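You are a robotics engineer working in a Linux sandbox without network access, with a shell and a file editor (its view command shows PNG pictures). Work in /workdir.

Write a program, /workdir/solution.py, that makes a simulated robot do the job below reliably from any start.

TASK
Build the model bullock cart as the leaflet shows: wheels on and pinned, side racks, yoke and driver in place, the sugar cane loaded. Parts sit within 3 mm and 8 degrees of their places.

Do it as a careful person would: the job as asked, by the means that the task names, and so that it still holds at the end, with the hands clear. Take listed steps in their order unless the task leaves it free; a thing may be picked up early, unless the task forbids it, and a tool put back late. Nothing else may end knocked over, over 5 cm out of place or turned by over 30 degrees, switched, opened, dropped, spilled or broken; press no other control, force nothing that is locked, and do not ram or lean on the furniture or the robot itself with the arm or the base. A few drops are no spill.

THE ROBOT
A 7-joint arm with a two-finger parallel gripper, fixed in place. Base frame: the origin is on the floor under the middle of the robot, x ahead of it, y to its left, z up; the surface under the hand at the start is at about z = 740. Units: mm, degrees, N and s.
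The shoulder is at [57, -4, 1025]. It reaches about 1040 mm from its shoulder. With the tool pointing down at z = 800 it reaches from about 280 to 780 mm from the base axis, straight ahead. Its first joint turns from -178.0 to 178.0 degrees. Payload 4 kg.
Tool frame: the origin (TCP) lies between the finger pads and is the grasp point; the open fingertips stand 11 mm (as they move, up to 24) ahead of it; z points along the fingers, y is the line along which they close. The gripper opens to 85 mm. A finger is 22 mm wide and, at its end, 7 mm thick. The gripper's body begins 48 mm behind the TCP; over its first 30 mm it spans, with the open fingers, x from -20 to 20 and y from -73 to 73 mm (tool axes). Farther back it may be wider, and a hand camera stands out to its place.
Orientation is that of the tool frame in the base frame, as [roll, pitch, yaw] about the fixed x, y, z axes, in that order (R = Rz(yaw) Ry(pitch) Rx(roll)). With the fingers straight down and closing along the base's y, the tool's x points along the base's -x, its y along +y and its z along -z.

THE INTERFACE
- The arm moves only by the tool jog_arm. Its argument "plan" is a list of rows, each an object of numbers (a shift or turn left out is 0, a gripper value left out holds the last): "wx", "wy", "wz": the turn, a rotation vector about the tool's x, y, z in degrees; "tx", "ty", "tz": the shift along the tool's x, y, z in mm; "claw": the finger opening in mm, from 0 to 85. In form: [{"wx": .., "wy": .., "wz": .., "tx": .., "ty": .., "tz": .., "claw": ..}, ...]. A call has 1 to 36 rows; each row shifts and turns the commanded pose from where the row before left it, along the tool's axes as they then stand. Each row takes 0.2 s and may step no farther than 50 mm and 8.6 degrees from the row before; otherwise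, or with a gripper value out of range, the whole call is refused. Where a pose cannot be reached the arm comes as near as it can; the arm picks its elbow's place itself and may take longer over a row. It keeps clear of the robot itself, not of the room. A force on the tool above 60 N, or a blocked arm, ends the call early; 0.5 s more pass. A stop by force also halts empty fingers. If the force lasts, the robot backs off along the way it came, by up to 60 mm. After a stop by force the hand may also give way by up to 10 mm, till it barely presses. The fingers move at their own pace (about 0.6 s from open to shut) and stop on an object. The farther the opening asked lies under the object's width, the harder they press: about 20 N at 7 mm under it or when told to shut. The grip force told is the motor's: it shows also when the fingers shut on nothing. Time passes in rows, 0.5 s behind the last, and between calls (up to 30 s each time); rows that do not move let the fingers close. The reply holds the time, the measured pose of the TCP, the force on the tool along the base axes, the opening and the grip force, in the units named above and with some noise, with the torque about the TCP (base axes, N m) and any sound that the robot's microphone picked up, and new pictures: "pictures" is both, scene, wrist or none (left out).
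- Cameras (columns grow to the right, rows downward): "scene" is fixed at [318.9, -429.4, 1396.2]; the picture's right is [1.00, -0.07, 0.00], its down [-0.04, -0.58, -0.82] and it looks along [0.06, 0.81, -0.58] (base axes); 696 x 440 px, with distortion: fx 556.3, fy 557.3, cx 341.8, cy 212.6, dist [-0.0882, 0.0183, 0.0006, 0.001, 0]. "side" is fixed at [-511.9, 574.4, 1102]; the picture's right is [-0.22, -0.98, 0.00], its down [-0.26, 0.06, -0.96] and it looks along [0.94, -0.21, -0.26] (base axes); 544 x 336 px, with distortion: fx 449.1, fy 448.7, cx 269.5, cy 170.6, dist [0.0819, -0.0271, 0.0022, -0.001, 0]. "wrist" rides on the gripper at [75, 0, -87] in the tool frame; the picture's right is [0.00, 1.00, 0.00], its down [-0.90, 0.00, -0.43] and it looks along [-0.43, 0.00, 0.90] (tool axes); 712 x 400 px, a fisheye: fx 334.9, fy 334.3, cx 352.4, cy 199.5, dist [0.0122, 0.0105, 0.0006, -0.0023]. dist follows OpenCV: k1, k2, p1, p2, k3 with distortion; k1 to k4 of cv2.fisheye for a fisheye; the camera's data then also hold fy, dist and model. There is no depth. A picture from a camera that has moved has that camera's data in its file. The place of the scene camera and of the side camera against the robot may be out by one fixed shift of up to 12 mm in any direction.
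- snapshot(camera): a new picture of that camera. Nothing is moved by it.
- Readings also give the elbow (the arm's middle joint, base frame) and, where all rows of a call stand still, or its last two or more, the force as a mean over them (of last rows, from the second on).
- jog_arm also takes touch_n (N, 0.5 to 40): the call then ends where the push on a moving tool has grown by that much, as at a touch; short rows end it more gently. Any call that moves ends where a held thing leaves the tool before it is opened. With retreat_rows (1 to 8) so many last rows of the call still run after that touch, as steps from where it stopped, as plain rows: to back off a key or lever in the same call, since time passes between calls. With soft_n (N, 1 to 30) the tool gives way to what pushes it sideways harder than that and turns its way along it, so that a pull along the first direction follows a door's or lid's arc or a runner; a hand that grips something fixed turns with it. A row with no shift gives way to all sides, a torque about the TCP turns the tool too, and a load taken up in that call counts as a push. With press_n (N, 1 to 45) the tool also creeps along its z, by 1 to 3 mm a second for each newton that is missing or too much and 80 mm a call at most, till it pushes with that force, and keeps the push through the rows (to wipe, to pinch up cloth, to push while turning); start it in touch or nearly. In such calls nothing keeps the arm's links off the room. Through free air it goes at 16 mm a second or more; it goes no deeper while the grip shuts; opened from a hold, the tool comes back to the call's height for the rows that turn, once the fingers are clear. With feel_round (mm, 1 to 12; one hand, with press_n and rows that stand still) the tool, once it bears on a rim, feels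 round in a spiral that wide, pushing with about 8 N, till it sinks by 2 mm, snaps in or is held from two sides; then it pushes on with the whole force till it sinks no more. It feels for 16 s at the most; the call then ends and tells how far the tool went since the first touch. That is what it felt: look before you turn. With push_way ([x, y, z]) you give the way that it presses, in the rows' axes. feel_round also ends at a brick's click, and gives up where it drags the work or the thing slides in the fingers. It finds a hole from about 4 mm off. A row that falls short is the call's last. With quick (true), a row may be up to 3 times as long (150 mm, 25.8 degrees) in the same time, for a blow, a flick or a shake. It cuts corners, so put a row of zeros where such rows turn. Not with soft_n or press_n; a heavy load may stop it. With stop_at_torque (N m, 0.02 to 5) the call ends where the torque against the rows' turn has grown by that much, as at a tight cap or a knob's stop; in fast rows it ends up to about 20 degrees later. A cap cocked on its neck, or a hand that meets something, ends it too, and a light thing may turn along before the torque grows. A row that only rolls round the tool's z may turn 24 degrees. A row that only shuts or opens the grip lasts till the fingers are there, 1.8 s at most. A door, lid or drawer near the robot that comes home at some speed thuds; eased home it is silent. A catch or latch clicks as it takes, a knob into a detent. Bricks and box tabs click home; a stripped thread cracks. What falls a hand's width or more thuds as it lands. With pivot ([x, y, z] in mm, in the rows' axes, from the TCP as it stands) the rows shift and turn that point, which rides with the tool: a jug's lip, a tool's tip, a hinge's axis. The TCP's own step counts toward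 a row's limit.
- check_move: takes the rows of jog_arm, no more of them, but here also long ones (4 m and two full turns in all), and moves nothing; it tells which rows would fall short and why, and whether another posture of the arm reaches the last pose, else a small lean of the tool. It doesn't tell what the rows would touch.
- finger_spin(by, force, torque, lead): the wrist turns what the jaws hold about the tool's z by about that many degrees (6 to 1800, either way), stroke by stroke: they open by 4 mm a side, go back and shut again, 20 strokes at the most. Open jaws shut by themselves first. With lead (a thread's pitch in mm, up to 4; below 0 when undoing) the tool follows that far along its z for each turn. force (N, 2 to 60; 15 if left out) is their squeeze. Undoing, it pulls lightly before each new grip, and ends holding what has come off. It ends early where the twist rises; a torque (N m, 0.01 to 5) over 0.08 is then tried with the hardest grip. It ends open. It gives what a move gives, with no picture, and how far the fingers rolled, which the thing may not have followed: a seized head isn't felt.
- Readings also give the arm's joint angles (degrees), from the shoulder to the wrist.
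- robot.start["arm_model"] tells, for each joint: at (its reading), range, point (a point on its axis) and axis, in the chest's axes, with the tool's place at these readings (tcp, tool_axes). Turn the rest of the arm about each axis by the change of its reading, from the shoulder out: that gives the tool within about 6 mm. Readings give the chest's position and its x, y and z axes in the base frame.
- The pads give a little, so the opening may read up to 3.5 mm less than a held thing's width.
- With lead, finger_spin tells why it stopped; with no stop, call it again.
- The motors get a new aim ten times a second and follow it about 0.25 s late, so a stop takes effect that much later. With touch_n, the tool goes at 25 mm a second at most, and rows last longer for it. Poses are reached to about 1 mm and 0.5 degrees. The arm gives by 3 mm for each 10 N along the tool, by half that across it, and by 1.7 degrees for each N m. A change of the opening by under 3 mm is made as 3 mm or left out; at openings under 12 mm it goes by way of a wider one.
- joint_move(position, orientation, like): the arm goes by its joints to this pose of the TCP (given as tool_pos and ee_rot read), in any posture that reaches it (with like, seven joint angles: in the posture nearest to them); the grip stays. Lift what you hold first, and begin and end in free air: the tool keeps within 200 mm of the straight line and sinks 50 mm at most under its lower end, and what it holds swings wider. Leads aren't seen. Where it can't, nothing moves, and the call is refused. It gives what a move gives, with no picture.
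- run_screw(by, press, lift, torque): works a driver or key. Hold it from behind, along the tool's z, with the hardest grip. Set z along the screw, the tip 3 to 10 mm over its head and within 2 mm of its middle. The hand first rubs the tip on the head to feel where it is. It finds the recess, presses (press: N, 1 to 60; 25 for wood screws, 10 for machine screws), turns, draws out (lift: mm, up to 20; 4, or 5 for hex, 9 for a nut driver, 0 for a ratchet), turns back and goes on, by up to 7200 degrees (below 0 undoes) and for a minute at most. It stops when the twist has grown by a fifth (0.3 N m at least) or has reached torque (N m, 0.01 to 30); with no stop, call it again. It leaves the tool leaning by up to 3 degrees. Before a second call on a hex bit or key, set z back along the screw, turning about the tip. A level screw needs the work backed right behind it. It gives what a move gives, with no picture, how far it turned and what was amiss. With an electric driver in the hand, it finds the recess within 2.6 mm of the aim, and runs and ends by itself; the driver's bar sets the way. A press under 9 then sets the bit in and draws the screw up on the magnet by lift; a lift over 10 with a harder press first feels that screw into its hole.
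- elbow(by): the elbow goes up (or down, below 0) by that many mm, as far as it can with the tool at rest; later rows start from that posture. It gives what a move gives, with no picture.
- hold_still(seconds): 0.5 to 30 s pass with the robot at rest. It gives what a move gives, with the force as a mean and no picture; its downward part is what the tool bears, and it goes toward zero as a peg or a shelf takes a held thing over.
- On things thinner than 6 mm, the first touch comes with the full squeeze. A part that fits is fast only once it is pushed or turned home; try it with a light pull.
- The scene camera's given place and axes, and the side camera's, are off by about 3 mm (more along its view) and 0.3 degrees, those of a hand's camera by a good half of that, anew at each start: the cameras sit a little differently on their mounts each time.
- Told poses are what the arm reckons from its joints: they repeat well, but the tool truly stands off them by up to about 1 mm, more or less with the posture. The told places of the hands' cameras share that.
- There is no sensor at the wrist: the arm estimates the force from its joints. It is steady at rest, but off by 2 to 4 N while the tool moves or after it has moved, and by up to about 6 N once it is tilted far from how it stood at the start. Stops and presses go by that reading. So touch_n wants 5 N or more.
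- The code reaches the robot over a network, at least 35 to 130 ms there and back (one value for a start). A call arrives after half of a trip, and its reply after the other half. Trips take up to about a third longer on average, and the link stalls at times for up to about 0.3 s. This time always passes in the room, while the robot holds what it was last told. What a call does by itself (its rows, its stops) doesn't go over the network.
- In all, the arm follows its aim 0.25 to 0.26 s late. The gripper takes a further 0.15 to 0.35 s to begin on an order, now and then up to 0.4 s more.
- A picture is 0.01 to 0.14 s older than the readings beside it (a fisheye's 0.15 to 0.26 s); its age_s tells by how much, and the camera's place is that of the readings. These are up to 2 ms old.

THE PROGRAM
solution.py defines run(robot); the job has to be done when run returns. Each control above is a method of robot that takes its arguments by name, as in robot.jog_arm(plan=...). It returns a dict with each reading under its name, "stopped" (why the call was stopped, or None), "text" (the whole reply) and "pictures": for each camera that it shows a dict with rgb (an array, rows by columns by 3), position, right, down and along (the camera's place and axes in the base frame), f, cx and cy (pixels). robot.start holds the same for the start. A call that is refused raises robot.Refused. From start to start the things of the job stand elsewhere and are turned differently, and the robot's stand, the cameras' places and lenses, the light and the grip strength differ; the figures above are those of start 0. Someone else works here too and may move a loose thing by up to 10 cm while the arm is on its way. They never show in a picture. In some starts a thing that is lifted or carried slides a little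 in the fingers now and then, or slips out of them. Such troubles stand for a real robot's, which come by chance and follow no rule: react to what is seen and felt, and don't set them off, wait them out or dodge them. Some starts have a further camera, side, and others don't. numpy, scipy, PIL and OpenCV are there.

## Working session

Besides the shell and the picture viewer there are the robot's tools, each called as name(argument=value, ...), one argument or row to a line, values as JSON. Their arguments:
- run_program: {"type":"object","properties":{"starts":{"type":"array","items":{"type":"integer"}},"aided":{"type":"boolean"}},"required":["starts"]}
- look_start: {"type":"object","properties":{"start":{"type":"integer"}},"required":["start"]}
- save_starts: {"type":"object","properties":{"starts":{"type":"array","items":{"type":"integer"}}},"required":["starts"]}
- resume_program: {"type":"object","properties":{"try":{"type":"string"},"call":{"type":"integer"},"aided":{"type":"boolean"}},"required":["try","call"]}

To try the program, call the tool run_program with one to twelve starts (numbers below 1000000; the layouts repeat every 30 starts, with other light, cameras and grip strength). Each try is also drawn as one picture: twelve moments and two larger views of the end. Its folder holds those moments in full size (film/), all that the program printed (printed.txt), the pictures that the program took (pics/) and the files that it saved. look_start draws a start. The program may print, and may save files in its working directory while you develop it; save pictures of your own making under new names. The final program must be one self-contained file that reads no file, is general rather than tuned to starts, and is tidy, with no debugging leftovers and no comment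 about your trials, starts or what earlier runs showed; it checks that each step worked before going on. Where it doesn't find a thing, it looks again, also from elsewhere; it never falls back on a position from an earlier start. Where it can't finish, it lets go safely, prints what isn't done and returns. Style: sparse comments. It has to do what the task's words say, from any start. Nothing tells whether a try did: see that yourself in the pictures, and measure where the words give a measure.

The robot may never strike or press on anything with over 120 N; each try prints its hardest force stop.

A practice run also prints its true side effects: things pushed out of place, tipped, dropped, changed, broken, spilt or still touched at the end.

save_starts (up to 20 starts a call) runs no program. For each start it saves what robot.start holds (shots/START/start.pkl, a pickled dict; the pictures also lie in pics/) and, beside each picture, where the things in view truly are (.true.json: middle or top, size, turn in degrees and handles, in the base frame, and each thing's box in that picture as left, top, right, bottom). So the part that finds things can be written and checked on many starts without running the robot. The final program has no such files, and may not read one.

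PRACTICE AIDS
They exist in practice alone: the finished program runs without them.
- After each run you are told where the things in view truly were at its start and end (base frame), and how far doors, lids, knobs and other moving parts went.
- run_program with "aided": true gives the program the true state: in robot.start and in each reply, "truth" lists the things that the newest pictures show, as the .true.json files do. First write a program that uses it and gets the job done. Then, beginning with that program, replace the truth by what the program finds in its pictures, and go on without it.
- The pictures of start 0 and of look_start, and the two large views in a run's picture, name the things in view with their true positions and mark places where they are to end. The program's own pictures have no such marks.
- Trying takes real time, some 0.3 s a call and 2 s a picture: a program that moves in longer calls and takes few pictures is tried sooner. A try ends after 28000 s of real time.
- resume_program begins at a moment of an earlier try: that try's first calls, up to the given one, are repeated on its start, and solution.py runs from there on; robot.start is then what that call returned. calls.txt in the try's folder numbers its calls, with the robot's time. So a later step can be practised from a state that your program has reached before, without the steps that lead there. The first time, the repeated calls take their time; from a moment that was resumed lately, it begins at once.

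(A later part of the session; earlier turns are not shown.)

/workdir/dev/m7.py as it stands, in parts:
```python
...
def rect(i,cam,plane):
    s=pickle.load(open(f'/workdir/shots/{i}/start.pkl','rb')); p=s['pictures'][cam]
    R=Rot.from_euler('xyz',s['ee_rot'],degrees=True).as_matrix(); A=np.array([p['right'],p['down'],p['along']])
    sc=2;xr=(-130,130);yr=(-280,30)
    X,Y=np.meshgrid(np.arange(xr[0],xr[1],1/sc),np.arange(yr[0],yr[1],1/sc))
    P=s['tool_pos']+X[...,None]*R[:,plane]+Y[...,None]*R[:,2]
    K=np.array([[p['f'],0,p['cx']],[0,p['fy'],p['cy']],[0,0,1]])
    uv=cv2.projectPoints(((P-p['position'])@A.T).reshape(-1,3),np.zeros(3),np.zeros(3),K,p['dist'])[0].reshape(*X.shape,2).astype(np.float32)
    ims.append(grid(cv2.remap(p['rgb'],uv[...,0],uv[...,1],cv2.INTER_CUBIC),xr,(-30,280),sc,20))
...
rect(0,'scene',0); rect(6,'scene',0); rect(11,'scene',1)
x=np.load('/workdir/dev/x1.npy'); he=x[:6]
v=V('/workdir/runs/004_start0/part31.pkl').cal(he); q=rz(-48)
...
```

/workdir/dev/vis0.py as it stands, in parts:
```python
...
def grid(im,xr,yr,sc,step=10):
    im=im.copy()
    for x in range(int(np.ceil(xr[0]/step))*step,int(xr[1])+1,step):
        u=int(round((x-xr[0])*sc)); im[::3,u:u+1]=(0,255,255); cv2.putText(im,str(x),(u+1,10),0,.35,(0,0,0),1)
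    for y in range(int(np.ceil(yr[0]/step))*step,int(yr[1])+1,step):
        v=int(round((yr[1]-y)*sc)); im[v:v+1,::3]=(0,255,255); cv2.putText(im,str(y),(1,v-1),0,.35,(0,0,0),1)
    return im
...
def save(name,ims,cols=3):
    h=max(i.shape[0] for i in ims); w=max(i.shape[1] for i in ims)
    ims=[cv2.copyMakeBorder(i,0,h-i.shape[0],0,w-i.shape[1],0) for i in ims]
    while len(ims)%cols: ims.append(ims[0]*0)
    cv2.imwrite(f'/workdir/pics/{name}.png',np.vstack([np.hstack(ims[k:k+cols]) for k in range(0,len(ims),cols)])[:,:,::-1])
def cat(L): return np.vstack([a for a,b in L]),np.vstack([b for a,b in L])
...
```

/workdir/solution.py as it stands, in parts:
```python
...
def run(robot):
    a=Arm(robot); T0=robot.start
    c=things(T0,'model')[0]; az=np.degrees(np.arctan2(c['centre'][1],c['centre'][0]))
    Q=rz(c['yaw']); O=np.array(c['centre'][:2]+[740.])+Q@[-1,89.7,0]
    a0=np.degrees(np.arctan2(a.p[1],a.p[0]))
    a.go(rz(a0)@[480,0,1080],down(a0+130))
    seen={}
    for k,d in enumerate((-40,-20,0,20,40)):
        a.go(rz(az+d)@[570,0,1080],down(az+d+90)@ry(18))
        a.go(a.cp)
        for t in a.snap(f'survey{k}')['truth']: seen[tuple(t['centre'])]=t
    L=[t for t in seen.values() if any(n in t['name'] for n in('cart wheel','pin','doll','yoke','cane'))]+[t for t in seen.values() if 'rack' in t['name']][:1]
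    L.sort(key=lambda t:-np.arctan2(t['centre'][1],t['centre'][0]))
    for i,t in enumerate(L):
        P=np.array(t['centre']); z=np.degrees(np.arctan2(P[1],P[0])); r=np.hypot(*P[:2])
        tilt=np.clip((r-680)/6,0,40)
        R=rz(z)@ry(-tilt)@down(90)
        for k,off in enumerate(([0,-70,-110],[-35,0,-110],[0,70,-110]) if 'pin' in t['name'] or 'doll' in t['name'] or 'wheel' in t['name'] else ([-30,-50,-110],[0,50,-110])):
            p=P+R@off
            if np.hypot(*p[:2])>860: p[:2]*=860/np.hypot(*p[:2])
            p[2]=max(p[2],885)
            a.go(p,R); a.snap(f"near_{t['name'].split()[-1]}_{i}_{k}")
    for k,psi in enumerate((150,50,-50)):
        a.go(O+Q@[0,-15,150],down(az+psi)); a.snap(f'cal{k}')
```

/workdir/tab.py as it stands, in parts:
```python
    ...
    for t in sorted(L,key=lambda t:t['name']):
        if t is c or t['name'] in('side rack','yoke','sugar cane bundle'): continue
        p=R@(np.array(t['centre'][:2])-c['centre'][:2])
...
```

View /workdir/pics/m.png

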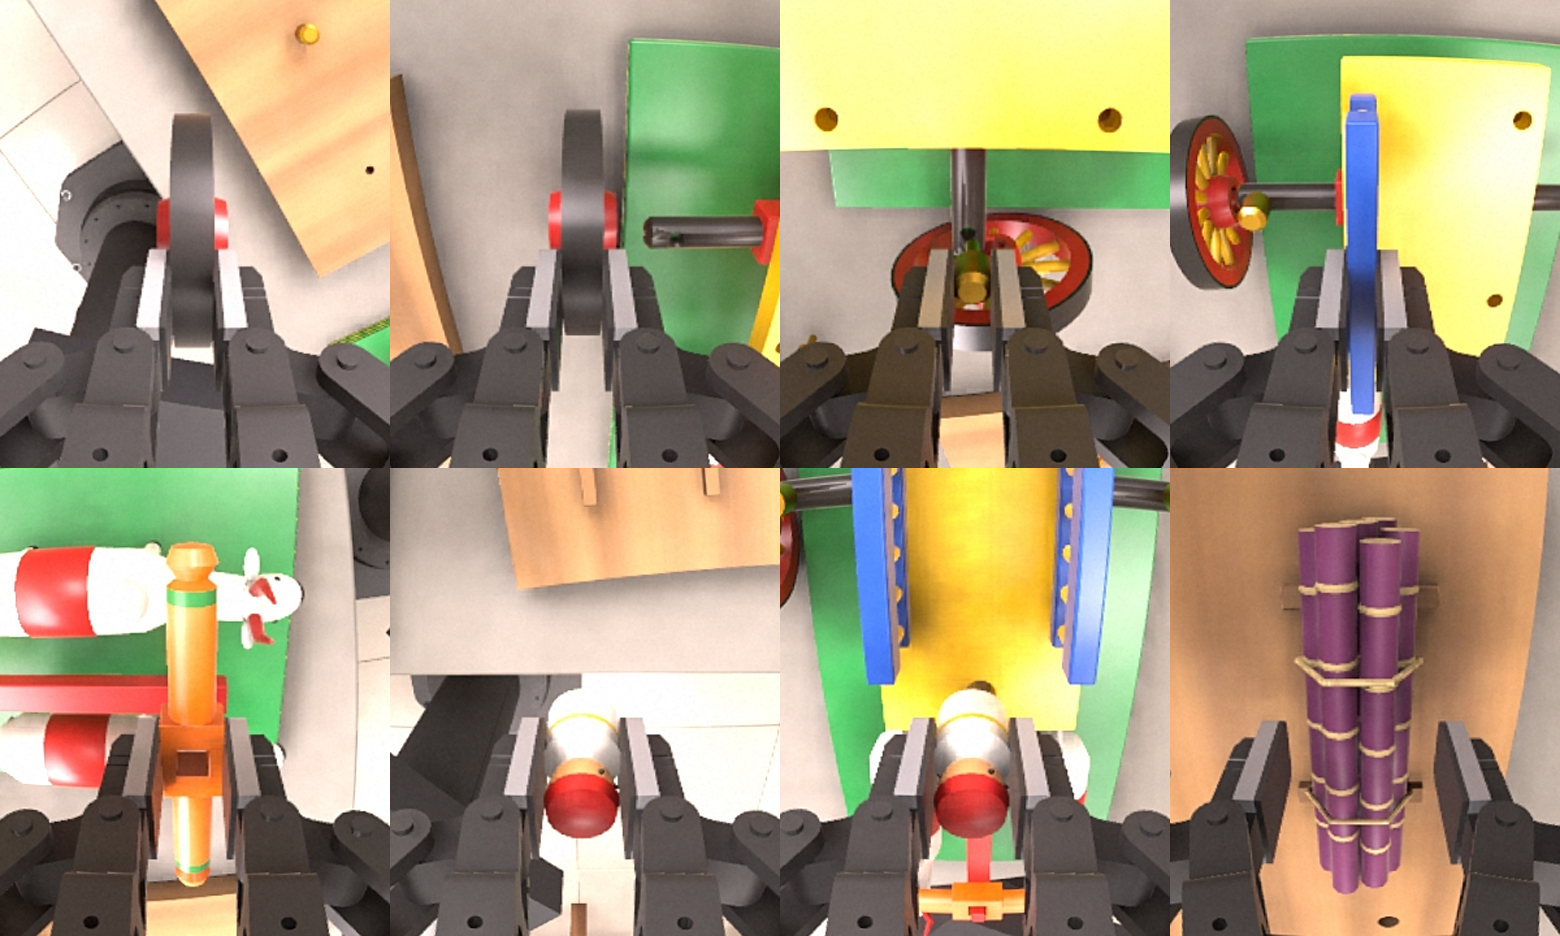

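```bash
mkdir -p /workdir/src && cd /workdir && cat > src/a_geometry.py <<'E'
"""Builds the model bullock cart: wheels, linch pins, side racks, yoke, driver, sugar cane.

Everything is found by fitting solid models to the wrist camera's pictures.
Poses are 4x4 matrices in the base frame; lengths are in mm, angles in degrees.
"""
from functools import lru_cache

import cv2
import numpy as np
from scipy.spatial import ConvexHull
from scipy.spatial.transform import Rotation

TABLE = 740.0
X, Y, Z = np.eye(3)
inv = np.linalg.inv
norm = np.linalg.norm
rng = np.random.default_rng(0)


class Trouble(Exception):
    pass


# ---------------------------------------------------------------- geometry

def unit(v):
    return v / (norm(v, axis=-1, keepdims=True) + 1e-12)


def motion(step):
    """Pose (or poses) from a shift and a rotation vector."""
    step = np.asarray(step, float)
    T = np.zeros(step.shape[:-1] + (4, 4))
    T[..., :3, :3] = Rotation.from_rotvec(step[..., 3:], degrees=True).as_matrix()
    T[..., :3, 3] = step[..., :3]
    T[..., 3, 3] = 1
    return T


def shift(x=0, y=0, z=0):
    return motion([x, y, z, 0, 0, 0])


def turn(axis, degrees):
    return motion([0, 0, 0, *(axis * degrees)])


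def rotvec(T):
    return Rotation.from_matrix(T[..., :3, :3]).as_rotvec(degrees=True)


def carry(T, points):
    return points @ np.swapaxes(T[..., :3, :3], -1, -2) + T[..., None, :3, 3]


def nudge(T, step):
    """Shifts a pose and turns it about its own origin, along the base axes."""
    step = motion(step)
    moved = step @ T
    moved[..., :3, 3] = T[..., :3, 3] + step[..., :3, 3]
    return moved


def frame(origin, z, x):
    z = unit(z)
    x = unit(x - z * (x @ z))
    T = shift(*origin)
    T[:3, :3] = np.column_stack([x, np.cross(z, x), z])
    return T


def angle(a, b):
    return np.degrees(np.arccos(np.clip((unit(a) * unit(b)).sum(-1), -1, 1)))


def bearing(v):
    return np.degrees(np.arctan2(v[1], v[0]))


def wrap(degrees):
    return (degrees + 180) % 360 - 180


class Solid:
    """A convex piece of one colour."""

    def __init__(self, colour, corners):
        self.colour = COLOUR[colour]
        self.corners = np.array(corners, float)
        self.hull = ConvexHull(self.corners)
        self.planes = np.unique(self.hull.equations.round(5) + 0.0, axis=0)
        self.middle = (self.corners.min(0) + self.corners.max(0)) / 2
        self.radius = norm(self.corners - self.middle, axis=1).max()

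    def distance(self, points):
        return (points @ self.planes[:, :3].T + self.planes[:, 3]).max(1)

    def pierce(self, origin, rays):
        slope = rays @ self.planes[:, :3].T
        reach = -(self.planes[:, :3] @ origin + self.planes[:, 3]) / np.where(slope == 0, 1e-12, slope)
        enter = np.where(slope < 0, reach, 0).max(1)
        leave = np.where(slope >= 0, reach, np.inf).min(1)
        return np.where(enter < leave, enter, np.inf)

    def surface(self, spacing):
        """Rows of point, normal, colour."""
        a, b, c = self.corners[self.hull.simplices].transpose(1, 0, 2)
        area = norm(np.cross(b - a, c - a), axis=1) / 2
        count = int(area.sum() / spacing ** 2) + 1
        k = np.searchsorted(area.cumsum(), (np.arange(count) + 0.5) / count * area.sum())
        u, v = np.sqrt(rng.random((count, 1))), rng.random((count, 1))
        points = a[k] + u * (b[k] - a[k]) + u * v * (c[k] - b[k])
        return np.column_stack([points, self.hull.equations[k, :3], np.full(count, self.colour)])

    def edges(self, spacing):
        """Rows of point, direction, the normals on both sides, length, colour."""
        rows, normals = [], self.hull.equations[:, :3]
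        for face, (corners, others) in enumerate(zip(self.hull.simplices, self.hull.neighbors)):
            for k, other in enumerate(others):
                if other > face and normals[face] @ normals[other] < 0.99999:
                    a, b = self.corners[np.delete(corners, k)]
                    count = max(1, round(norm(b - a) / spacing))
                    rest = [*unit(b - a), *normals[face], *normals[other], norm(b - a) / count, self.colour]
                    rows += [[*(a + (b - a) * (i + 0.5) / count), *rest] for i in range(count)]
        return np.array(rows)


def span(size):
    return (-size, size) if np.isscalar(size) else size


def box(colour, xs, ys, zs):
    return Solid(colour, [(x, y, z) for x in span(xs) for y in span(ys) for z in span(zs)])


def lathe(colour, axis, at, profile):
    """Turned piece; the profile lists (place along the axis, radius)."""
    count = 4 * int(np.ceil(2 * np.sqrt(max(r for _, r in profile))))
    t = np.arange(count)[:, None] * 2 * np.pi / count
    ring = np.cos(t) * np.roll(axis, 1) + np.sin(t) * np.roll(axis, 2)
    return Solid(colour, np.vstack([np.add(at, axis * h) + ring * r for h, r in profile]))


def rod(colour, axis, at, ends, radius):
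    return lathe(colour, axis, at, [(h, radius) for h in span(ends)])


def ball(colour, axis, at, length, radius):
    t = np.radians(np.arange(-75, 76, 25))
    return lathe(colour, axis, at, list(zip(length * np.sin(t), radius * np.cos(t))))


def cast(placed, origin, rays):
    """Depth and colour of what the rays meet first, given (solids, pose) pairs."""
    depth = np.full(len(rays), np.inf)
    colour = np.full(len(rays), COLOUR["table"])
    for solids, pose in placed:
        start, local = (origin - pose[:3, 3]) @ pose[:3, :3], rays @ pose[:3, :3]
        for solid in solids:
            to = solid.middle - start
            k = np.nonzero(local @ to > np.sqrt(to @ to - solid.radius ** 2)
                           if norm(to) > solid.radius else np.ones(len(rays), bool))[0]
            hit = solid.pierce(start, local[k])
            nearer = hit < depth[k]
            depth[k[nearer]], colour[k[nearer]] = hit[nearer], solid.colour
    return depth, colour


E
cat > src/b_models.py <<'E'
# ---------------------------------------------------------------- models

# Ranges of hue, saturation and brightness (relative to the table's).
PALETTE = {
    "any": ((-180, 180), (0, 1), (0, 9)),
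    "table": ((-180, 180), (0, .16), (.55, 1.15)),
    "white": ((-180, 180), (0, .2), (1.15, 9)),
    "dark": ((-180, 180), (0, 1), (0, .55)),
    "hole": ((-180, 180), (0, 1), (0, .8)),
    "red": ((-12, 12), (.45, 1), (.25, 9)),
    "skin": ((15, 35), (.3, .75), (.4, 9)),
    "wood": ((22, 37), (.33, .65), (.4, 9)),
    "orange": ((18, 42), (.62, 1), (.6, 9)),
    "brass": ((38, 80), (.5, 1), (.2, 9)),
    "cap": ((38, 60), (.4, 1), (.6, 9)),
    "yellow": ((40, 68), (.25, 1), (.5, 9)),
    "green": ((105, 165), (.22, 1), (.2, 9)),
    "blue": ((-150, -120), (.35, 1), (.25, 9)),
    "purple": ((-65, -18), (.25, 1), (.2, 9)),
}
COLOUR = {name: k for k, name in enumerate(PALETTE)}
SIDES = (-1, 1)
ORIGIN = (0, 0, 0)
UPRIGHT = np.eye(4)


class Shape:
    def __init__(self, solids, spacing, key, rests=None):
        self.solids, self.key, self.rests = solids, COLOUR[key], rests
        self.corners = np.vstack([s.corners for s in solids])
        self.size = norm(np.ptp(self.corners, axis=0))
        self.edges = np.vstack([s.edges(spacing / 2) for s in solids if s.colour != COLOUR["any"]])
        skin = self.outside(np.vstack([s.surface(spacing / 2) for s in solids]))
        skin = skin[rng.permutation(len(skin))]
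        self.cloud = np.vstack([skin[:len(skin) // 4, :3], self.outside(self.corners)])
        telling = skin[:, 6] != COLOUR["any"]
        self.dots = skin[telling if rests else telling & (skin[:, 5] > 0.3)][:1200]

    def outside(self, rows):
        return rows[np.all([s.distance(rows[:, :3]) > -0.02 for s in self.solids], axis=0)]


def cart_shape():
    """Origin on the table under the axle's middle; the bullocks stand towards -y."""
    solids = [box("green", 88, (-245, 65), (0, 12)), box("yellow", 37, (-90, 60), (65, 78)),
              box("red", 42, 10, (12, 66)), box("red", 5.5, (-210, -90), (62.5, 73.5)),
              box("red", 4, (-202, -194), (73.5, 92)), rod("hole", Z, (0, -74.5, 78), 0.1, 5.5),
              lathe("dark", X, (0, 0, 56), [(-86, 4), (-84, 5.9), (84, 5.9), (86, 4)])]
    for s in SIDES:
        solids += [rod("hole", Z, (28 * s, 40 * t, 78), 0.1, 3.5) for t in SIDES]
        solids += [box("any", (37 * s - 19, 37 * s + 19), (-190, -98), (12, 80)),
                   box("any", (37 * s - 16, 37 * s + 16), (-240, -208), (45, 92)),
                   box("any", (37 * s - 12, 37 * s + 12), (-208, -190), (45, 72))]
    return Shape(solids, 5, "green")


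def leaflet_shape():
    """Origin at the middle of its foot; it leans back towards +y."""
    lean = turn(X, -27)
    pieces = [box("any", 210, (0, 4), (0, 297)), box("green", (110, 190), (-0.5, 0), (20, 80))]
    return Shape([Solid(list(PALETTE)[p.colour], carry(lean, p.corners)) for p in pieces], 9, "green")


def wheel_shape():
    solids = [rod("dark", Z, ORIGIN, 6, 42.4)]
    for s in SIDES:
        solids += [rod("red", Z, (0, 0, 6 * s), 0.1, 41.3), rod("any", Z, (0, 0, 6 * s), 0.2, 33),
                   lathe("red", Z, ORIGIN, [(0, 13), (12 * s, 10.5)]), rod("hole", Z, (0, 0, 12 * s), 0.1, 6.6)]
    return Shape(solids, 3, "red", [UPRIGHT, turn(Y, 90)])


def pin_shape():
    solids = [lathe("brass", Z, ORIGIN, [(0, 6), (12, 6), (14, 4.5)]), rod("brass", Z, ORIGIN, (-14, 0), 2),
              rod("cap", Z, (0, 0, 14), 0.1, 4.5)]
    return Shape(solids, 1.5, "brass", [UPRIGHT, turn(Y, 90), turn(Y, 180)])


def rack_shape():
    solids = [box("blue", 4, 52, (-13, -6)), box("blue", 4, 52, (13, 23)), box("any", 2.5, 48, (-6, 13))]
    solids += [rod("any", Z, (0, 40 * s, 0), (-23, -13), 3) for s in SIDES]
    return Shape(solids, 2.5, "blue", [UPRIGHT, UPRIGHT, turn(Y, 90), turn(Y, 180)])


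def yoke_shape():
    solids = [box("orange", 13, 9, 6.5)]
    for s in SIDES:
        solids += [rod("orange", X, ORIGIN, (13 * s, 60 * s), 6), rod("green", X, (47 * s, 0, 0), 2, 6.2),
                   box("hole", 4.5, 4.5, (6.4 * s, 6.6 * s))]
    return Shape(solids, 2.5, "orange", [UPRIGHT, turn(X, 90)])


def doll_shape():
    """It faces its -y."""
    at = (0, 0, -29.5)
    solids = [rod("white", Z, at, (0, 10), 5), lathe("white", Z, at, [(10, 11.5), (34, 11.5), (38, 6)]),
              rod("yellow", Z, at, (25, 27), 11.7), ball("skin", Z, (0, 0, 16.5), 9, 9),
              rod("red", Z, at, (50, 59), 10)]
    return Shape(solids, 2, "red", [UPRIGHT, turn(Y, 90)])


def cane_shape():
    sticks = [(0, 0)] + [(11 * np.cos(t), 11 * np.sin(t)) for t in np.arange(6) * np.pi / 3]
    return Shape([rod("purple", Y, (x, 0, z), 63, 5.5) for x, z in sticks], 3.5, "purple", [UPRIGHT])


SHAPES = {"cart": cart_shape(), "board": Shape([box("wood", 120, 140, (0, 20))], 7, "wood"),
          "leaflet": leaflet_shape(), "wheel": wheel_shape(), "pin": pin_shape(), "rack": rack_shape(),
          "yoke": yoke_shape(), "driver": doll_shape(), "cane": cane_shape()}


def fingertip(opening):
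    """How far the fingertips stand ahead of the TCP."""
    return np.sqrt(57.5 ** 2 - (opening / 2 - 5.7) ** 2) - 33


@lru_cache(maxsize=None)
def hand(opening):
    """The gripper and the wrist as solids in the tool frame; the fingers come first."""
    def slab(half_width, outline):
        return [Solid("any", [(x, s * y, z) for x in span(half_width) for y, z in outline]) for s in SIDES]

    def disc(y, z, radius=6.5):
        return [(y + radius * np.cos(t), z + radius * np.sin(t)) for t in np.arange(8) * np.pi / 4]

    h, t = opening / 2, fingertip(opening)
    swing = np.arcsin(37 / 57.5) - np.arcsin((h - 5.7) / 57.5)
    crank = disc(30.6 + 31.7 * np.cos(swing - 0.12), -83.5 + 31.7 * np.sin(swing - 0.12))
    return (slab(11, [(h, t), (h + 7.5, t), (h + 7.5, t - 37.5), (h, t - 37.5)])
            + slab(7.5, [(h + 7.5, t - 10), (h + 13, t - 15), (h + 15, t - 44), (h + 7.5, t - 44)])
            + slab(13.5, disc(h + 7, t - 44) + disc(h + 25, t - 50))
            + slab(19.5, disc(h + 7, t - 44) + disc(12.7, -77))
            + slab(13.5, disc(h + 25, t - 50) + crank + disc(30.6, -83.5))
            + [box("any", 38, 40, (-140, -66)), rod("any", Z, ORIGIN, (-360, -135), 48),
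               box("any", (-57, -30), 25, (-116, -76)), box("any", (38, 101), 25, (-116, -78)),
               box("any", (35, 82), 49, (-201, -134))])


class Body:
    def __init__(self, kind, pose):
        self.kind, self.shape, self.pose = kind, SHAPES[kind], pose

    @property
    def at(self):
        return self.pose[:3, 3]


E
cat > src/c_vision.py <<'E'
# ---------------------------------------------------------------- vision

def colour_table():
    """How well each cell of the colour cube, in units of the table's grey, suits each colour."""
    def within(value, low, high, soft):
        return np.clip(1 + np.minimum(value - low, high - value) / soft, 0, 1)

    cube = np.stack(np.meshgrid(*[(np.arange(64) + 0.5) / 32] * 3, indexing="ij"), -1).astype(np.float32)
    hue, sat, value = cv2.cvtColor(cube.reshape(64, -1, 3), cv2.COLOR_RGB2HSV).reshape(-1, 3).T
    columns = [within(wrap(hue - np.mean(h)) + np.mean(h), *h, 6) * within(sat, *s, 0.1) * within(value, *v, 0.15)
               for h, s, v in PALETTE.values()]
    return np.stack(columns, 1).astype(np.float32)


SUITS = colour_table()
COARSE = 3


def sample(image, uv):
    uv = uv.astype(np.float32)
    return cv2.remap(image, uv[..., 0], uv[..., 1], cv2.INTER_CUBIC, borderMode=cv2.BORDER_REPLICATE)


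class Camera:
    """What is learnt about the wrist camera: its true seat and its colour cast."""

    def __init__(self):
        self.mount = np.eye(4)
        self.tints = []


class View:
    def __init__(self, camera, picture, tool, opening):
        self.camera, self.tool, self.opening = camera, tool, opening
        self.told = frame(picture["position"], np.array(picture["along"]), np.array(picture["right"]))
        self.focal = np.array([picture["f"], picture["fy"]], np.float32)
        self.centre = np.array([picture["cx"], picture["cy"]], np.float32)
        self.dist = [float(k) for k in picture["dist"]]
        self.rgb = picture["rgb"].astype(np.float32)
        self.size = np.array(self.rgb.shape[1::-1])
        u, v = np.meshgrid(*[np.arange(COARSE // 2, n + COARSE // 2, COARSE) for n in self.size])
        self.grid = np.stack([u, v], -1)
        self.free = np.isinf(self.render([])[0]) & (self.rgb.max(2) > 3)
        self.cells = self.balance()

    @property
    def pose(self):
        return self.told @ self.camera.mount

    def balance(self):
        """Each pixel's cell in the colour cube."""
        pixels = self.rgb[self.free][::7] + 1
        tints = pixels / pixels.mean(1, keepdims=True)
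        tint = np.median(self.camera.tints, axis=0) if self.camera.tints else np.ones(3)
        for width in (0.3, 0.15, 0.1):
            grey = (np.ptp(tints / tint, axis=1) < width) & (pixels.min(1) > 70) & (pixels.max(1) < 250)
            if grey.mean() > 0.1:
                tint = np.median(tints[grey], axis=0)
        if grey.mean() > 0.25:
            self.camera.tints.append(tint)
        level = np.median(pixels[grey].mean(1)) if grey.mean() > 0.03 else 160
        scaled = self.rgb / (tint * level)
        cell = (scaled / np.maximum(scaled.max(2, keepdims=True) / 1.99, 1) * 32).astype(np.int32)
        return cell[..., 0] * 4096 + cell[..., 1] * 64 + cell[..., 2]

    def stretch(self, theta):
        t, k = theta * theta, self.dist
        return 1 + t * (k[0] + t * (k[1] + t * (k[2] + t * k[3])))

    def pixels(self, local):
        r = np.hypot(local[..., 0], local[..., 1]) + 1e-6
        theta = np.minimum(np.arctan2(r, local[..., 2]), 1.5)
        return local[..., :2] * (theta * self.stretch(theta) / r)[..., None] * self.focal + self.centre

    def project(self, points):
        return self.pixels(carry(inv(self.pose), points))

    def rays(self, uv):
        m = (uv - self.centre) / self.focal
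        r = theta = norm(m, axis=-1, keepdims=True) + 1e-9
        for _ in range(4):
            theta = r / self.stretch(theta)
        return np.concatenate([m * np.sin(theta) / r, np.cos(theta)], -1) @ self.pose[:3, :3].T

    def index(self, uv, margin=0):
        """Row and column of pixels, and which of them lie in the picture."""
        k = (uv + 0.5).astype(np.int32)
        u, v = np.clip(k[..., 0], margin, self.size[0] - 1 - margin), np.clip(k[..., 1], margin, self.size[1] - 1 - margin)
        return (v, u), (u == k[..., 0]) & (v == k[..., 1])

    def trace(self, bodies, uv):
        placed = [(b.shape.solids, b.pose) for b in bodies] + [(hand(round(self.opening))[:11], self.tool)]
        return cast(placed, self.pose[:3, 3], self.rays(uv))

    def render(self, bodies):
        maps = self.trace(bodies, self.grid.reshape(-1, 2))
        return [m.reshape(self.grid.shape[:2]).repeat(COARSE, 0).repeat(COARSE, 1)[:self.size[1], :self.size[0]]
                for m in maps]

    def explain(self, bodies):
        """Notes how far the known things are, and how well they account for each pixel."""
        depth, colour = self.render(bodies)
        self.depth = np.where(self.rgb.max(2) > 3, depth, 0).astype(np.float32)
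        self.known = np.zeros(depth.shape, np.float32)
        for c in np.unique(colour):
            region = cv2.dilate((colour == c).astype(np.uint8), np.ones((7, 7), np.uint8)) > 0
            self.known[region] = np.maximum(self.known[region], SUITS[self.cells[region], c])

    def weigh(self, dots, poses):
        """Per pose: the share of the dots in sight, of those that suit their pixel, and of those that are news."""
        local = (inv(self.pose) @ poses).astype(np.float32)
        dots = dots.astype(np.float32)
        points = carry(local, dots[:, :3])
        normals = dots[:, 3:6] @ np.swapaxes(local[:, :3, :3], 1, 2)
        distance = np.sqrt(np.einsum("ijk,ijk->ij", points, points))
        at, inside = self.index(self.pixels(points))
        seen = np.maximum(-np.einsum("ijk,ijk->ij", points, normals) / distance, 0)
        seen *= inside & (distance < self.depth[at] + 5)
        suit = seen * SUITS[self.cells[at], dots[:, 6].astype(int)]
        return np.array([seen.mean(1), suit.mean(1), (suit * (1 - self.known[at])).mean(1)])

    def edges(self, body, others, reach):
        """Pairs points on the body's outline with the picture's edges, up to `reach` pixels away."""
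        rows = body.shape.edges
        eye = carry(inv(body.pose), self.pose[None, :3, 3]) - rows[:, :3]
        rim = ((rows[:, 6:9] * eye).sum(1) > 0) != ((rows[:, 9:12] * eye).sum(1) > 0)
        rows, distance = rows[rim], norm(eye[rim], axis=1)
        uv, ahead, aside = (self.project(carry(body.pose, rows[:, :3] + 0.1 * step))
                            for step in (0, rows[:, 3:6], rows[:, 6:9] + rows[:, 9:12]))
        along = unit(ahead - uv)
        out = along[:, ::-1] * (1, -1)
        out *= np.sign(((aside - uv) * out).sum(1, keepdims=True))
        colour = rows[:, 13].astype(int)
        keep = self.index(uv, 4)[1]
        depth, colours = (m.reshape(3, -1) for m in self.trace(others + [body], np.vstack(
            [uv - 0.7 * out, uv + 0.7 * out, uv + 2.5 * out])))
        keep &= (colours[0] == colour) & (colours[1] != colour) & (colours[2] != colour)
        keep &= (depth[0] > distance - 6) & (depth[2] > distance - 12)
        weight = rows[:, 12] * norm(ahead - uv, axis=1) * 10
        rows, uv, along, out, colour, weight = (a[keep] for a in (rows, uv, along, out, colour, weight))
        if not len(rows):
            return np.zeros((0, 9))

        steps = np.arange(-reach - 2, reach + 2.1, 0.5)
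        line = uv[:, None] + steps[:, None] * out[:, None]
        profile = sum(sample(self.rgb, line + k * along[:, None]) for k in (-1, 0, 1)) / 3
        slope = norm(profile[:, 5:-3] - profile[:, 3:-5], axis=2)
        suit = SUITS[self.cells[self.index(line)[0]], colour[:, None]]
        merit = np.sqrt(slope) * (0.15 + suit[:, :-8]) * (1.6 - suit[:, 8:])
        steps = steps[4:-4]
        best = (merit / (1 + (steps / (reach + 1)) ** 2)).argmax(1)
        near = np.abs(steps - steps[best, None]) < 1.6
        peak = (slope * near).max(1)
        mass = np.maximum(slope - 0.6 * peak[:, None], 0) * near + 1e-9
        found = uv + out * ((mass * steps).sum(1) / mass.sum(1))[:, None]
        return np.column_stack([rows[:, :3], found, out, weight, peak > 9])


def weigh(shape, poses, views, count):
    return sum(view.weigh(shape.dots[:count], poses) for view in views)


def merit(shape, poses, views, count):
    seen, suit, news = weigh(shape, poses, views, count)
    lowest = carry(poses, shape.dots[:count, :3])[..., 2].min(1) - TABLE
    if not shape.rests:
        lowest = 0
    return news - 0.7 * (seen - suit) - 0.03 * np.maximum(-lowest - 3, 0) - 0.0005 * np.maximum(lowest - 12, 0)


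def climb(shape, pose, views, spread, rounds=12):
    """Random search for the pose that covers most of the thing's colours."""
    spread = np.array(spread, float)
    for k in range(rounds):
        steps = rng.normal(size=(70, 6)) * spread * (rng.random((70, 6)) < 0.7)
        steps[0] = 0
        merits = merit(shape, nudge(pose, steps), views, 200 if k < rounds - 3 else 500)
        pose = nudge(pose, steps[np.argsort(-merits)[:4]].T @ (0.55, 0.25, 0.12, 0.08))
        spread *= 0.82
    return pose, merit(shape, pose[None], views, 1200)[0]


def guesses(shape, view, count):
    """Poses that put a point of the thing's key colour on a pixel of that colour."""
    news = SUITS[view.cells, shape.key] * (1 - view.known) * (view.depth > 0)
    _, blobs = cv2.connectedComponents((cv2.blur(news, (3, 3)) > 0.55).astype(np.uint8))
    v, u = np.nonzero(blobs)
    if not len(u):
        return np.zeros((0, 4, 4))
    chance = np.bincount(blobs[v, u])[blobs[v, u]] ** -0.7
    k = rng.choice(len(u), count, p=chance / chance.sum())
    rays = view.rays(np.column_stack([u[k], v[k]]))
    rests = np.array(shape.rests or [UPRIGHT])
    poses = nudge(rests[rng.integers(len(rests), size=count)], np.outer(rng.uniform(-180, 180, count), [0] * 5 + [1]))
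    marks = shape.dots[shape.dots[:, 6] == shape.key, :3]
    marks = carry(poses, marks[rng.integers(len(marks), size=(count, 1))])[:, 0]
    poses[:, 2, 3] = TABLE
    if shape.rests:
        support = rng.choice([0, 0, 0, 6, 12, 20, 27, 78], count)
        poses[:, 2, 3] += support - carry(poses, shape.corners)[..., 2].min(1)
    eye = view.pose[:3, 3]
    distance = (poses[:, 2, 3] + marks[:, 2] - eye[2]) / rays[:, 2]
    poses[:, :3, 3] = eye + rays * distance[:, None] - marks
    return poses[(distance > 0) & (abs(norm(poses[:, :2, 3], axis=1) - 670) < 400)]


def spread_of(shape, scale=1.0):
    step = scale * (2 + shape.size / 12)
    return [step, step, step, 10 * scale, 10 * scale, 18 * scale] if shape.rests else [step, step, 0, 0, 0, 8 * scale]


def search(kind, views, others, near=None, radius=np.inf):
    """The likeliest places of a kind of thing that the others don't account for, best first."""
    shape = SHAPES[kind]
    for view in views:
        view.explain(others)
    poses = np.vstack([guesses(shape, view, 1000) for view in views])
    if near is not None:
        poses = poses[norm(poses[:, :2, 3] - near[:2], axis=1) < radius]
    if not len(poses):
        return []
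    starts = []
    for pose in poses[np.argsort(-merit(shape, poses, views, 100))[:300]]:
        close = [p for p in starts if norm(p[:2, 3] - pose[:2, 3]) < shape.size / 2]
        if len(starts) < 7 and len(close) < 3:
            starts.append(pose)
    return sorted((climb(shape, pose, views, spread_of(shape)) for pose in starts), key=lambda found: -found[1])


def solve(misses, weights, spread, step):
    """Robust least squares for a step that is expected within `spread` of zero."""
    spread = np.asarray(spread, float)
    for _ in range(4):
        miss = misses(step)
        slopes = np.column_stack([(misses(step + 0.01 * e) - miss) / 0.01 for e in np.eye(len(step))])
        scale = max(0.5, 1.5 * np.median(abs(miss)))
        w = weights / (1 + (miss / scale) ** 2) / scale ** 2 / 8
        step = step - np.linalg.solve(slopes.T @ (w[:, None] * slopes) + np.diag(spread ** -2),
                                      slopes.T @ (w * miss) + step * spread ** -2)
    return step


def misses_of(view, pairs, pose, mount=UPRIGHT):
    uv = view.pixels(carry(inv(view.pose @ mount) @ pose, pairs[:, :3]))
    return ((uv - pairs[:, 3:5]) * pairs[:, 5:7]).sum(1)


def refine(body, views, others, spread, reaches=(6, 3, 2, 2), axes=UPRIGHT, calibrate=False):
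    """Fits the body's outline to the pictures; returns the share of the outline that meets an edge."""
    anchor, step = body.pose, np.zeros(12 if calibrate else 6)
    camera, mount = views[0].camera, views[0].camera.mount

    def posed(step):
        return nudge(anchor, (step[:6].reshape(2, 3) @ axes[:3, :3].T).ravel())

    def misses(step):
        extra = inv(camera.mount) @ mount @ motion(step[6:]) if calibrate else UPRIGHT
        return np.concatenate([misses_of(v, p, posed(step), extra) for v, p in zip(views, pairs)])

    for reach in reaches:
        pairs = [view.edges(body, others, reach) for view in views]
        length, real = np.vstack(pairs)[:, 7:].T
        if length.sum() < 20:
            return 0.0
        step = solve(misses, length * real, spread, step)
        body.pose = posed(step)
        if calibrate:
            camera.mount = mount @ motion(step[6:])
    return float((length * real * (abs(misses(step)) < 1)).sum() / length.sum())


E
cat > dev/lib.py <<'E'
import glob,pickle,time,sys
exec(''.join(open(f).read() for f in sorted(glob.glob('/workdir/src/[a-d]_*.py'))))
np.set_printoptions(precision=2,suppress=True,linewidth=170)
KIND={'model cart with bullocks':'cart','cart wheel':'wheel','brass linch pin':'pin','side rack':'rack','yoke':'yoke','driver doll':'driver','sugar cane bundle':'cane','load board':'board','wheel board':'board'}
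def load(f,cam=None):
    d=pickle.load(open(f,'rb')); T=np.eye(4); T[:3,:3]=d['R']; T[:3,3]=d['p']
    v=View(cam or Camera(),d['pic'],T,d['w']); v.truth=d.get('truth') or []; v.name=f; return v
def truth_body(t):
    k=KIND.get(t['name'])
    if not k: return None
    T=shift(*t['centre'])@turn(Z,t['yaw'])
    if k=='cart': T=T@shift(-1,89.7,0); T[2,3]=740
    if k=='board': T[2,3]=740
    if k=='wheel': T=T@turn(Y,90) if t['centre'][2]>770 else T
    return Body(k,T)
def outline(v,bodies,im=None,sc=1,col=(0,255,255)):
    if im is None: im=cv2.resize(v.rgb.astype(np.uint8),None,fx=sc,fy=sc,interpolation=cv2.INTER_CUBIC)
    for b in bodies:
        p=v.edges(b,[o for o in bodies if o is not b],2)
        if not len(p): continue
        uv=v.project(carry(b.pose,p[:,:3])); m=misses_of(v,p,b.pose)
        for u,mm,r in zip(uv,m,p[:,8]):
            cv2.circle(im,(int(round((u[0]+.5)*sc-.5)),int(round((u[1]+.5)*sc-.5))),0 if sc<3 else 1,col if r and abs(mm)<1 else (255,0,255),-1)
    return im
def crop(v,b,bodies,size=300,pad=1.25):
    uv=v.project(carry(b.pose,b.shape.corners)); c=(uv.min(0)+uv.max(0))/2; h=max(np.ptp(uv,axis=0).max()*pad/2,20); sc=size/2/h
    M=np.array([[sc,0,size/2-sc*c[0]],[0,sc,size/2-sc*c[1]]])
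    im=cv2.warpAffine(v.rgb.astype(np.uint8),M,(size,size),flags=cv2.INTER_CUBIC)
    p=v.edges(b,[o for o in bodies if o is not b],2)
    if len(p):
        uv=v.project(carry(b.pose,p[:,:3]))@M[:,:2].T+M[:,2]; m=misses_of(v,p,b.pose)
        for u,mm,r in zip(uv,m,p[:,8]): cv2.circle(im,(int(round(u[0])),int(round(u[1]))),1,(0,255,255) if r and abs(mm)<1 else (255,0,255),-1)
    return im
def save(name,ims,cols=3):
    h=max(i.shape[0] for i in ims); w=max(i.shape[1] for i in ims)
    ims=[cv2.copyMakeBorder(i,0,h-i.shape[0],0,w-i.shape[1],0) for i in ims]
    while len(ims)%cols: ims.append(ims[0]*0)
    cv2.imwrite(f'/workdir/pics/{name}.png',np.vstack([np.hstack(ims[k:k+cols]) for k in range(0,len(ims),cols)])[:,:,::-1])
E
cat > dev/t1.py <<'E'
import time;t0=time.time()
exec(open('/workdir/dev/lib.py').read())
print('load',time.time()-t0,{k:(len(s.edges),len(s.cloud),len(s.dots)) for k,s in SHAPES.items()})
ims=[]
for f in ['runs/007_start2/cal0.pkl']+[f'runs/005_start0/fing{w}.pkl' for w in (60,40,24,12,0)]:
    t0=time.time(); v=load(f); print(time.time()-t0,v.opening)
    im=v.rgb.astype(np.uint8).copy()
    u,w=np.meshgrid(np.arange(712),np.arange(400)); d,_=v.trace([],np.stack([u,w],-1).reshape(-1,2)); d=np.minimum(d.reshape(400,712),300)
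    e=(abs(np.diff(d,axis=0,prepend=d[:1]))>3)|(abs(np.diff(d,axis=1,prepend=d[:,:1]))>3); im[e]=(255,0,0); ims.append(im[180:])
save('m',ims,2)
E
python dev/t1.py
```

```text
load 0.8222544193267822 {'cart': (3420, 9910, 1200), 'board': (620, 3175, 1200), 'leaflet': (128, 3287, 239), 'wheel': (2360, 2134, 1200), 'pin': (892, 508, 1200), 'rack': (768, 2075, 1200), 'yoke': (2260, 1152, 1200), 'driver': (2796, 1525, 1200), 'cane': (10360, 2866, 1200)}
0.06531286239624023 85.2
0.06604433059692383 59.9
0.0627892017364502 40.5
0.06351065635681152 24.3
0.06294608116149902 12.4
0.06291580200195312 0.0
```

View /workdir/pics/m.png

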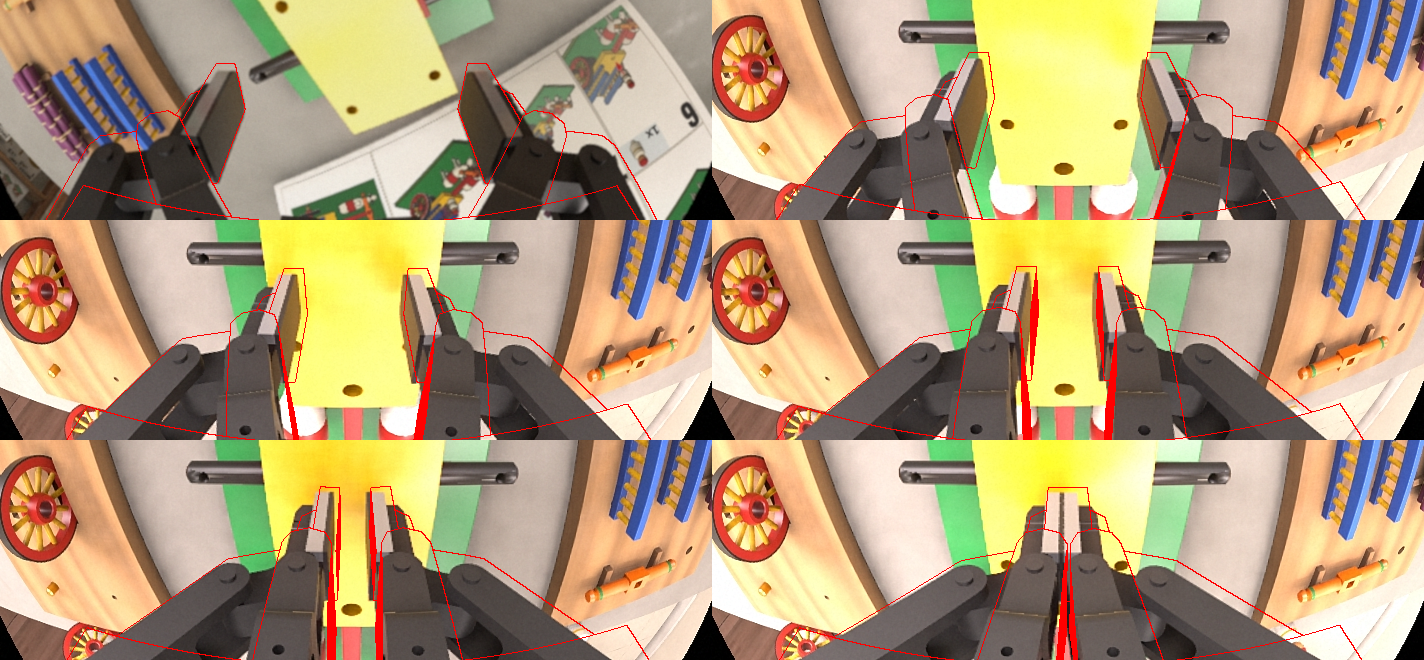

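```bash
cd /workdir && cat > dev/t2.py <<'E'
exec(open('/workdir/dev/lib.py').read())
x1=np.load('dev/x1.npy'); print(x1)
ims=[]
for w in (60,0):
    v=load(f'runs/005_start0/fing{w}.pkl')
    im=cv2.resize(np.clip((v.rgb[215:400,340:620]/255)**.6*255,0,255).astype(np.uint8),None,fx=3,fy=3,interpolation=cv2.INTER_CUBIC)
    for u in range(340,620,20): im[::4,(u-340)*3+1]=(0,255,255); cv2.putText(im,str(u),((u-340)*3+2,10),0,.35,(0,0,255),1)
    for u in range(220,400,20): im[(u-215)*3+1,::4]=(0,255,255); cv2.putText(im,str(u),(2,(u-215)*3),0,.35,(0,0,255),1)
    ims.append(im)
save('m',ims,2)
E
python dev/t2.py
```

```text
[ -0.62   0.13   0.84   0.17   0.48   0.04 424.02 420.71 739.59 -48.14]
```

View /workdir/pics/m.png

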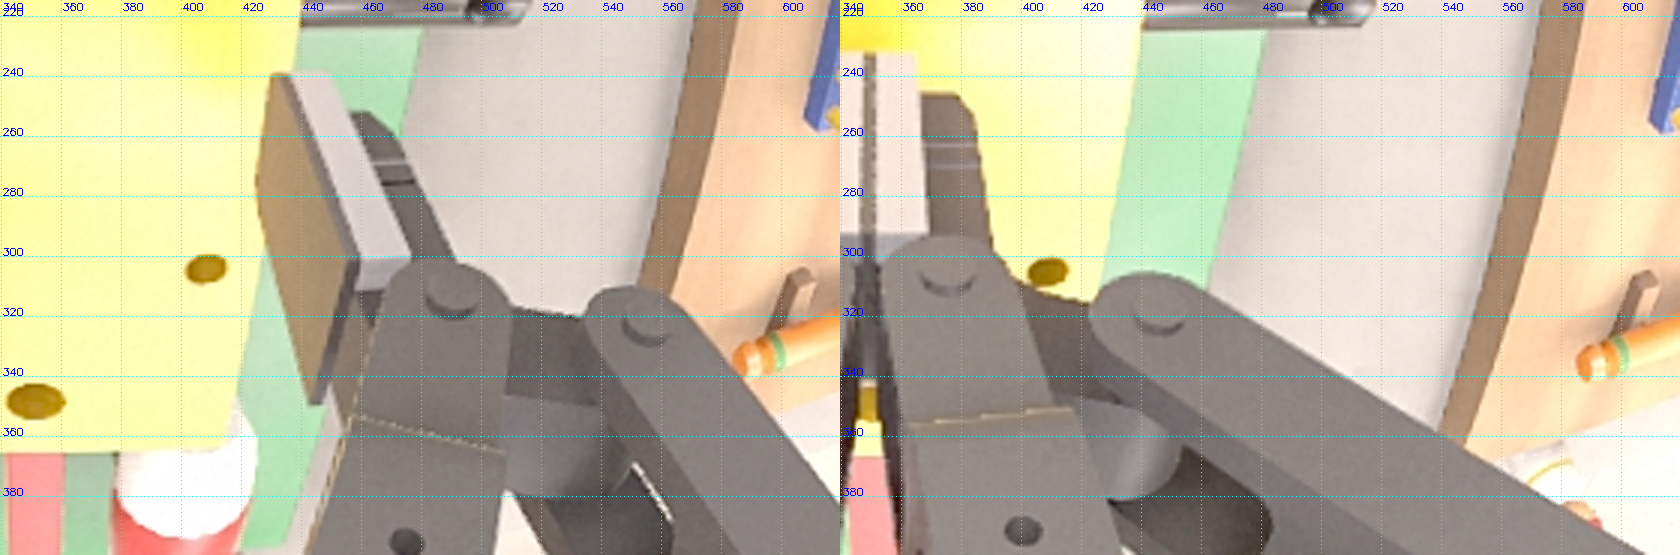

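```bash
cd /workdir && cat > dev/t2.py <<'E'
exec(open('/workdir/dev/lib.py').read())
x1=np.load('dev/x1.npy')
c=Camera(); c.mount=motion(x1[:6])
a=load('runs/005_start0/fing60.pkl',c); b=load('runs/005_start0/fing0.pkl',c)
for n,p,q in [('knuckle pivot',(490,313),(375.5,305)),('outer pivot',(555,322),(445,317)),('pad tip outer',(449,238.5),(365,232)),('pad tip inner',(430,239),(348,232)),('pad root outer',(476,300),(368,292)),('follower tip',(464,252),(380,246)),('follower 2',(473,259),(385,253)),('follower root',(492,302),(391,299))]:
    A=0;B=0
    for v,uv in((a,p),(b,q)):
        Ti=inv(v.tool); d=Ti[:3,:3]@v.rays(np.array(uv,float)); o=(Ti@v.pose)[:3,3]-[0,v.opening/2,fingertip(v.opening)]
        M=np.eye(3)-np.outer(d,d); A=A+M; B=B+M@o
    print(n,np.linalg.solve(A,B))
E
python dev/t2.py
```

```text
knuckle pivot [ 13.88   5.09 -46.49]
outer pivot [ 14.68  22.05 -53.1 ]
pad tip outer [12.54  3.99 -6.68]
pad tip inner [10.56 -2.17 -3.48]
pad root outer [ 12.6    3.49 -39.7 ]
follower tip [  8.83   9.32 -10.26]
follower 2 [ 10.13  10.47 -16.62]
follower root [  8.08  10.56 -37.08]
```

```bash
cd /workdir && python - <<'E'
s=open('src/b_models.py').read()
a=s.index("    return (slab(11,"); b=s.index("            + [box(\"any\", 38")
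s=s[:a]+'''    return (slab(11, [(h, t), (h + 7.5, t), (h + 7.5, t - 38), (h, t - 38)])
            + slab(9, [(h + 7.5, t - 8), (h + 11.5, t - 9), (h + 13, t - 15), (h + 13, t - 44), (h + 7.5, t - 44)])
            + slab(9, disc(h + 7, t - 46) + disc(h + 24.5, t - 53))
            + slab(15, disc(h + 7, t - 46) + disc(12.7, -79))
            + slab(15, disc(h + 24.5, t - 53) + crank + disc(30.6, -85))
'''+s[b:]
s=s.replace("-83.5 + 31.7","-85 + 31.7").replace("[:11]","[:10]")
open('src/b_models.py','w').write(s)
s=open('src/c_vision.py').read().replace("[:11]","[:10]"); open('src/c_vision.py','w').write(s)
E
cat > dev/t3.py <<'E'
exec(open('/workdir/dev/lib.py').read())
ims=[]
for st in (2,4,6,10,21,28,12):
    c=Camera(); S=[load(f'runs/007_start{st}/survey{k}.pkl',c) for k in range(5)]; C=[load(f'runs/007_start{st}/cal{k}.pkl',c) for k in range(3)]
    t0=time.time(); R=search('cart',S,[]); t1=time.time()
    b=Body('cart',R[0][0]); q=refine(b,S[1:4],[],[9,9,1,.3,.3,5]); t2=time.time()
    tb=[truth_body(t) for t in S[2].truth if t['name'].startswith('model')][0]
    print(st,[round(float(r[1]),2) for r in R],round(q,2),b.at-tb.at,rotvec(b.pose@inv(tb.pose)),round(t1-t0,1),round(t2-t1,1))
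    if st==12: continue
    q=refine(b,S[1:4]+C,[],[9,9,1,.2,.2,5,1.2,1.2,1.2,.3,.3,.3],calibrate=True)
    print('   cal',round(q,2),b.at-tb.at,rotvec(b.pose@inv(tb.pose)),'mount',c.mount[:3,3],rotvec(c.mount),round(time.time()-t2,1))
    pickle.dump((c.mount,b.pose),open(f'dev/cal{st}.pkl','wb'))
    if st in(2,21): ims+=[outline(v,[b]) for v in (S[2],C[0],C[1])]
save('m',ims,2)
E
python dev/t3.py
```

```text
2 [0.75, 0.74, 0.74, 0.74, 0.04, 0.03, -0.13] 0.9 [ 0.7  -0.75 -2.04] [ 0.16  0.3  -0.14] 1.2 0.1
   cal 0.85 [-0.34 -0.37 -1.36] [ 0.02  0.13 -0.07] mount [ 1.19 -2.48 -1.41] [-0.2  -0.18 -0.11] 0.3
4 [0.66, 0.64, 0.62, 0.1, -0.08, -0.08, -0.52] 0.82 [-0.07 -3.65  1.79] [-0.32  0.4  -0.6 ] 1.2 0.1
   cal 0.79 [ 1.27 -1.79  0.4 ] [-0.1   0.26 -0.46] mount [ 2.23 -0.27  0.32] [-0.03 -0.03 -0.21] 0.3
6 [0.3, 0.29, 0.28, -0.07, -0.07, -0.08, -0.42] 0.86 [1.15 1.12 1.36] [ 0.18  0.42 -0.26] 1.1 0.1
   cal 0.87 [ 1.54 -0.57  1.73] [ 0.17  0.11 -0.19] mount [-2.02  0.75  0.08] [-0.12  0.16 -0.12] 0.3
10 [0.57, 0.56, 0.56, 0.02, 0.02, -0.03, -0.46] 0.88 [-0.57 -2.35  1.99] [-0.05  0.53 -0.12] 1.1 0.1
   cal 0.84 [ 0.51 -1.3   0.25] [-0.04  0.31 -0.07] mount [ 0.24 -0.58  1.21] [-0.08  0.16 -0.24] 0.3
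21 [0.81, 0.8, 0.79, 0.15, 0.14, 0.14, -0.41] 0.86 [0.77 0.54 0.85] [-0.2   0.43  0.07] 1.1 0.1
   cal 0.83 [1.71 1.67 1.15] [-0.08  0.44 -0.07] mount [-0.05 -1.79 -1.3 ] [-0.17  0.17 -0.04] 0.3
28 [0.86, 0.86, 0.85, 0.14, 0.14, 0.11, -0.44] 0.85 [ 0.62 -3.69  1.73] [-0.23  0.4  -0.66] 1.2 0.1
   cal 0.88 [ 1.56 -1.51  1.94] [ 0.07  0.24 -0.44] mount [ 0.29 -0.89 -0.7 ] [-0.04  0.21 -0.17] 0.3
12 [0.66, 0.64, 0.62, 0.11, 0.08, -0.16, -0.41] 0.84 [-2.41 -0.93 -1.32] [-0.34  0.34 -0.34] 1.3 0.1
```

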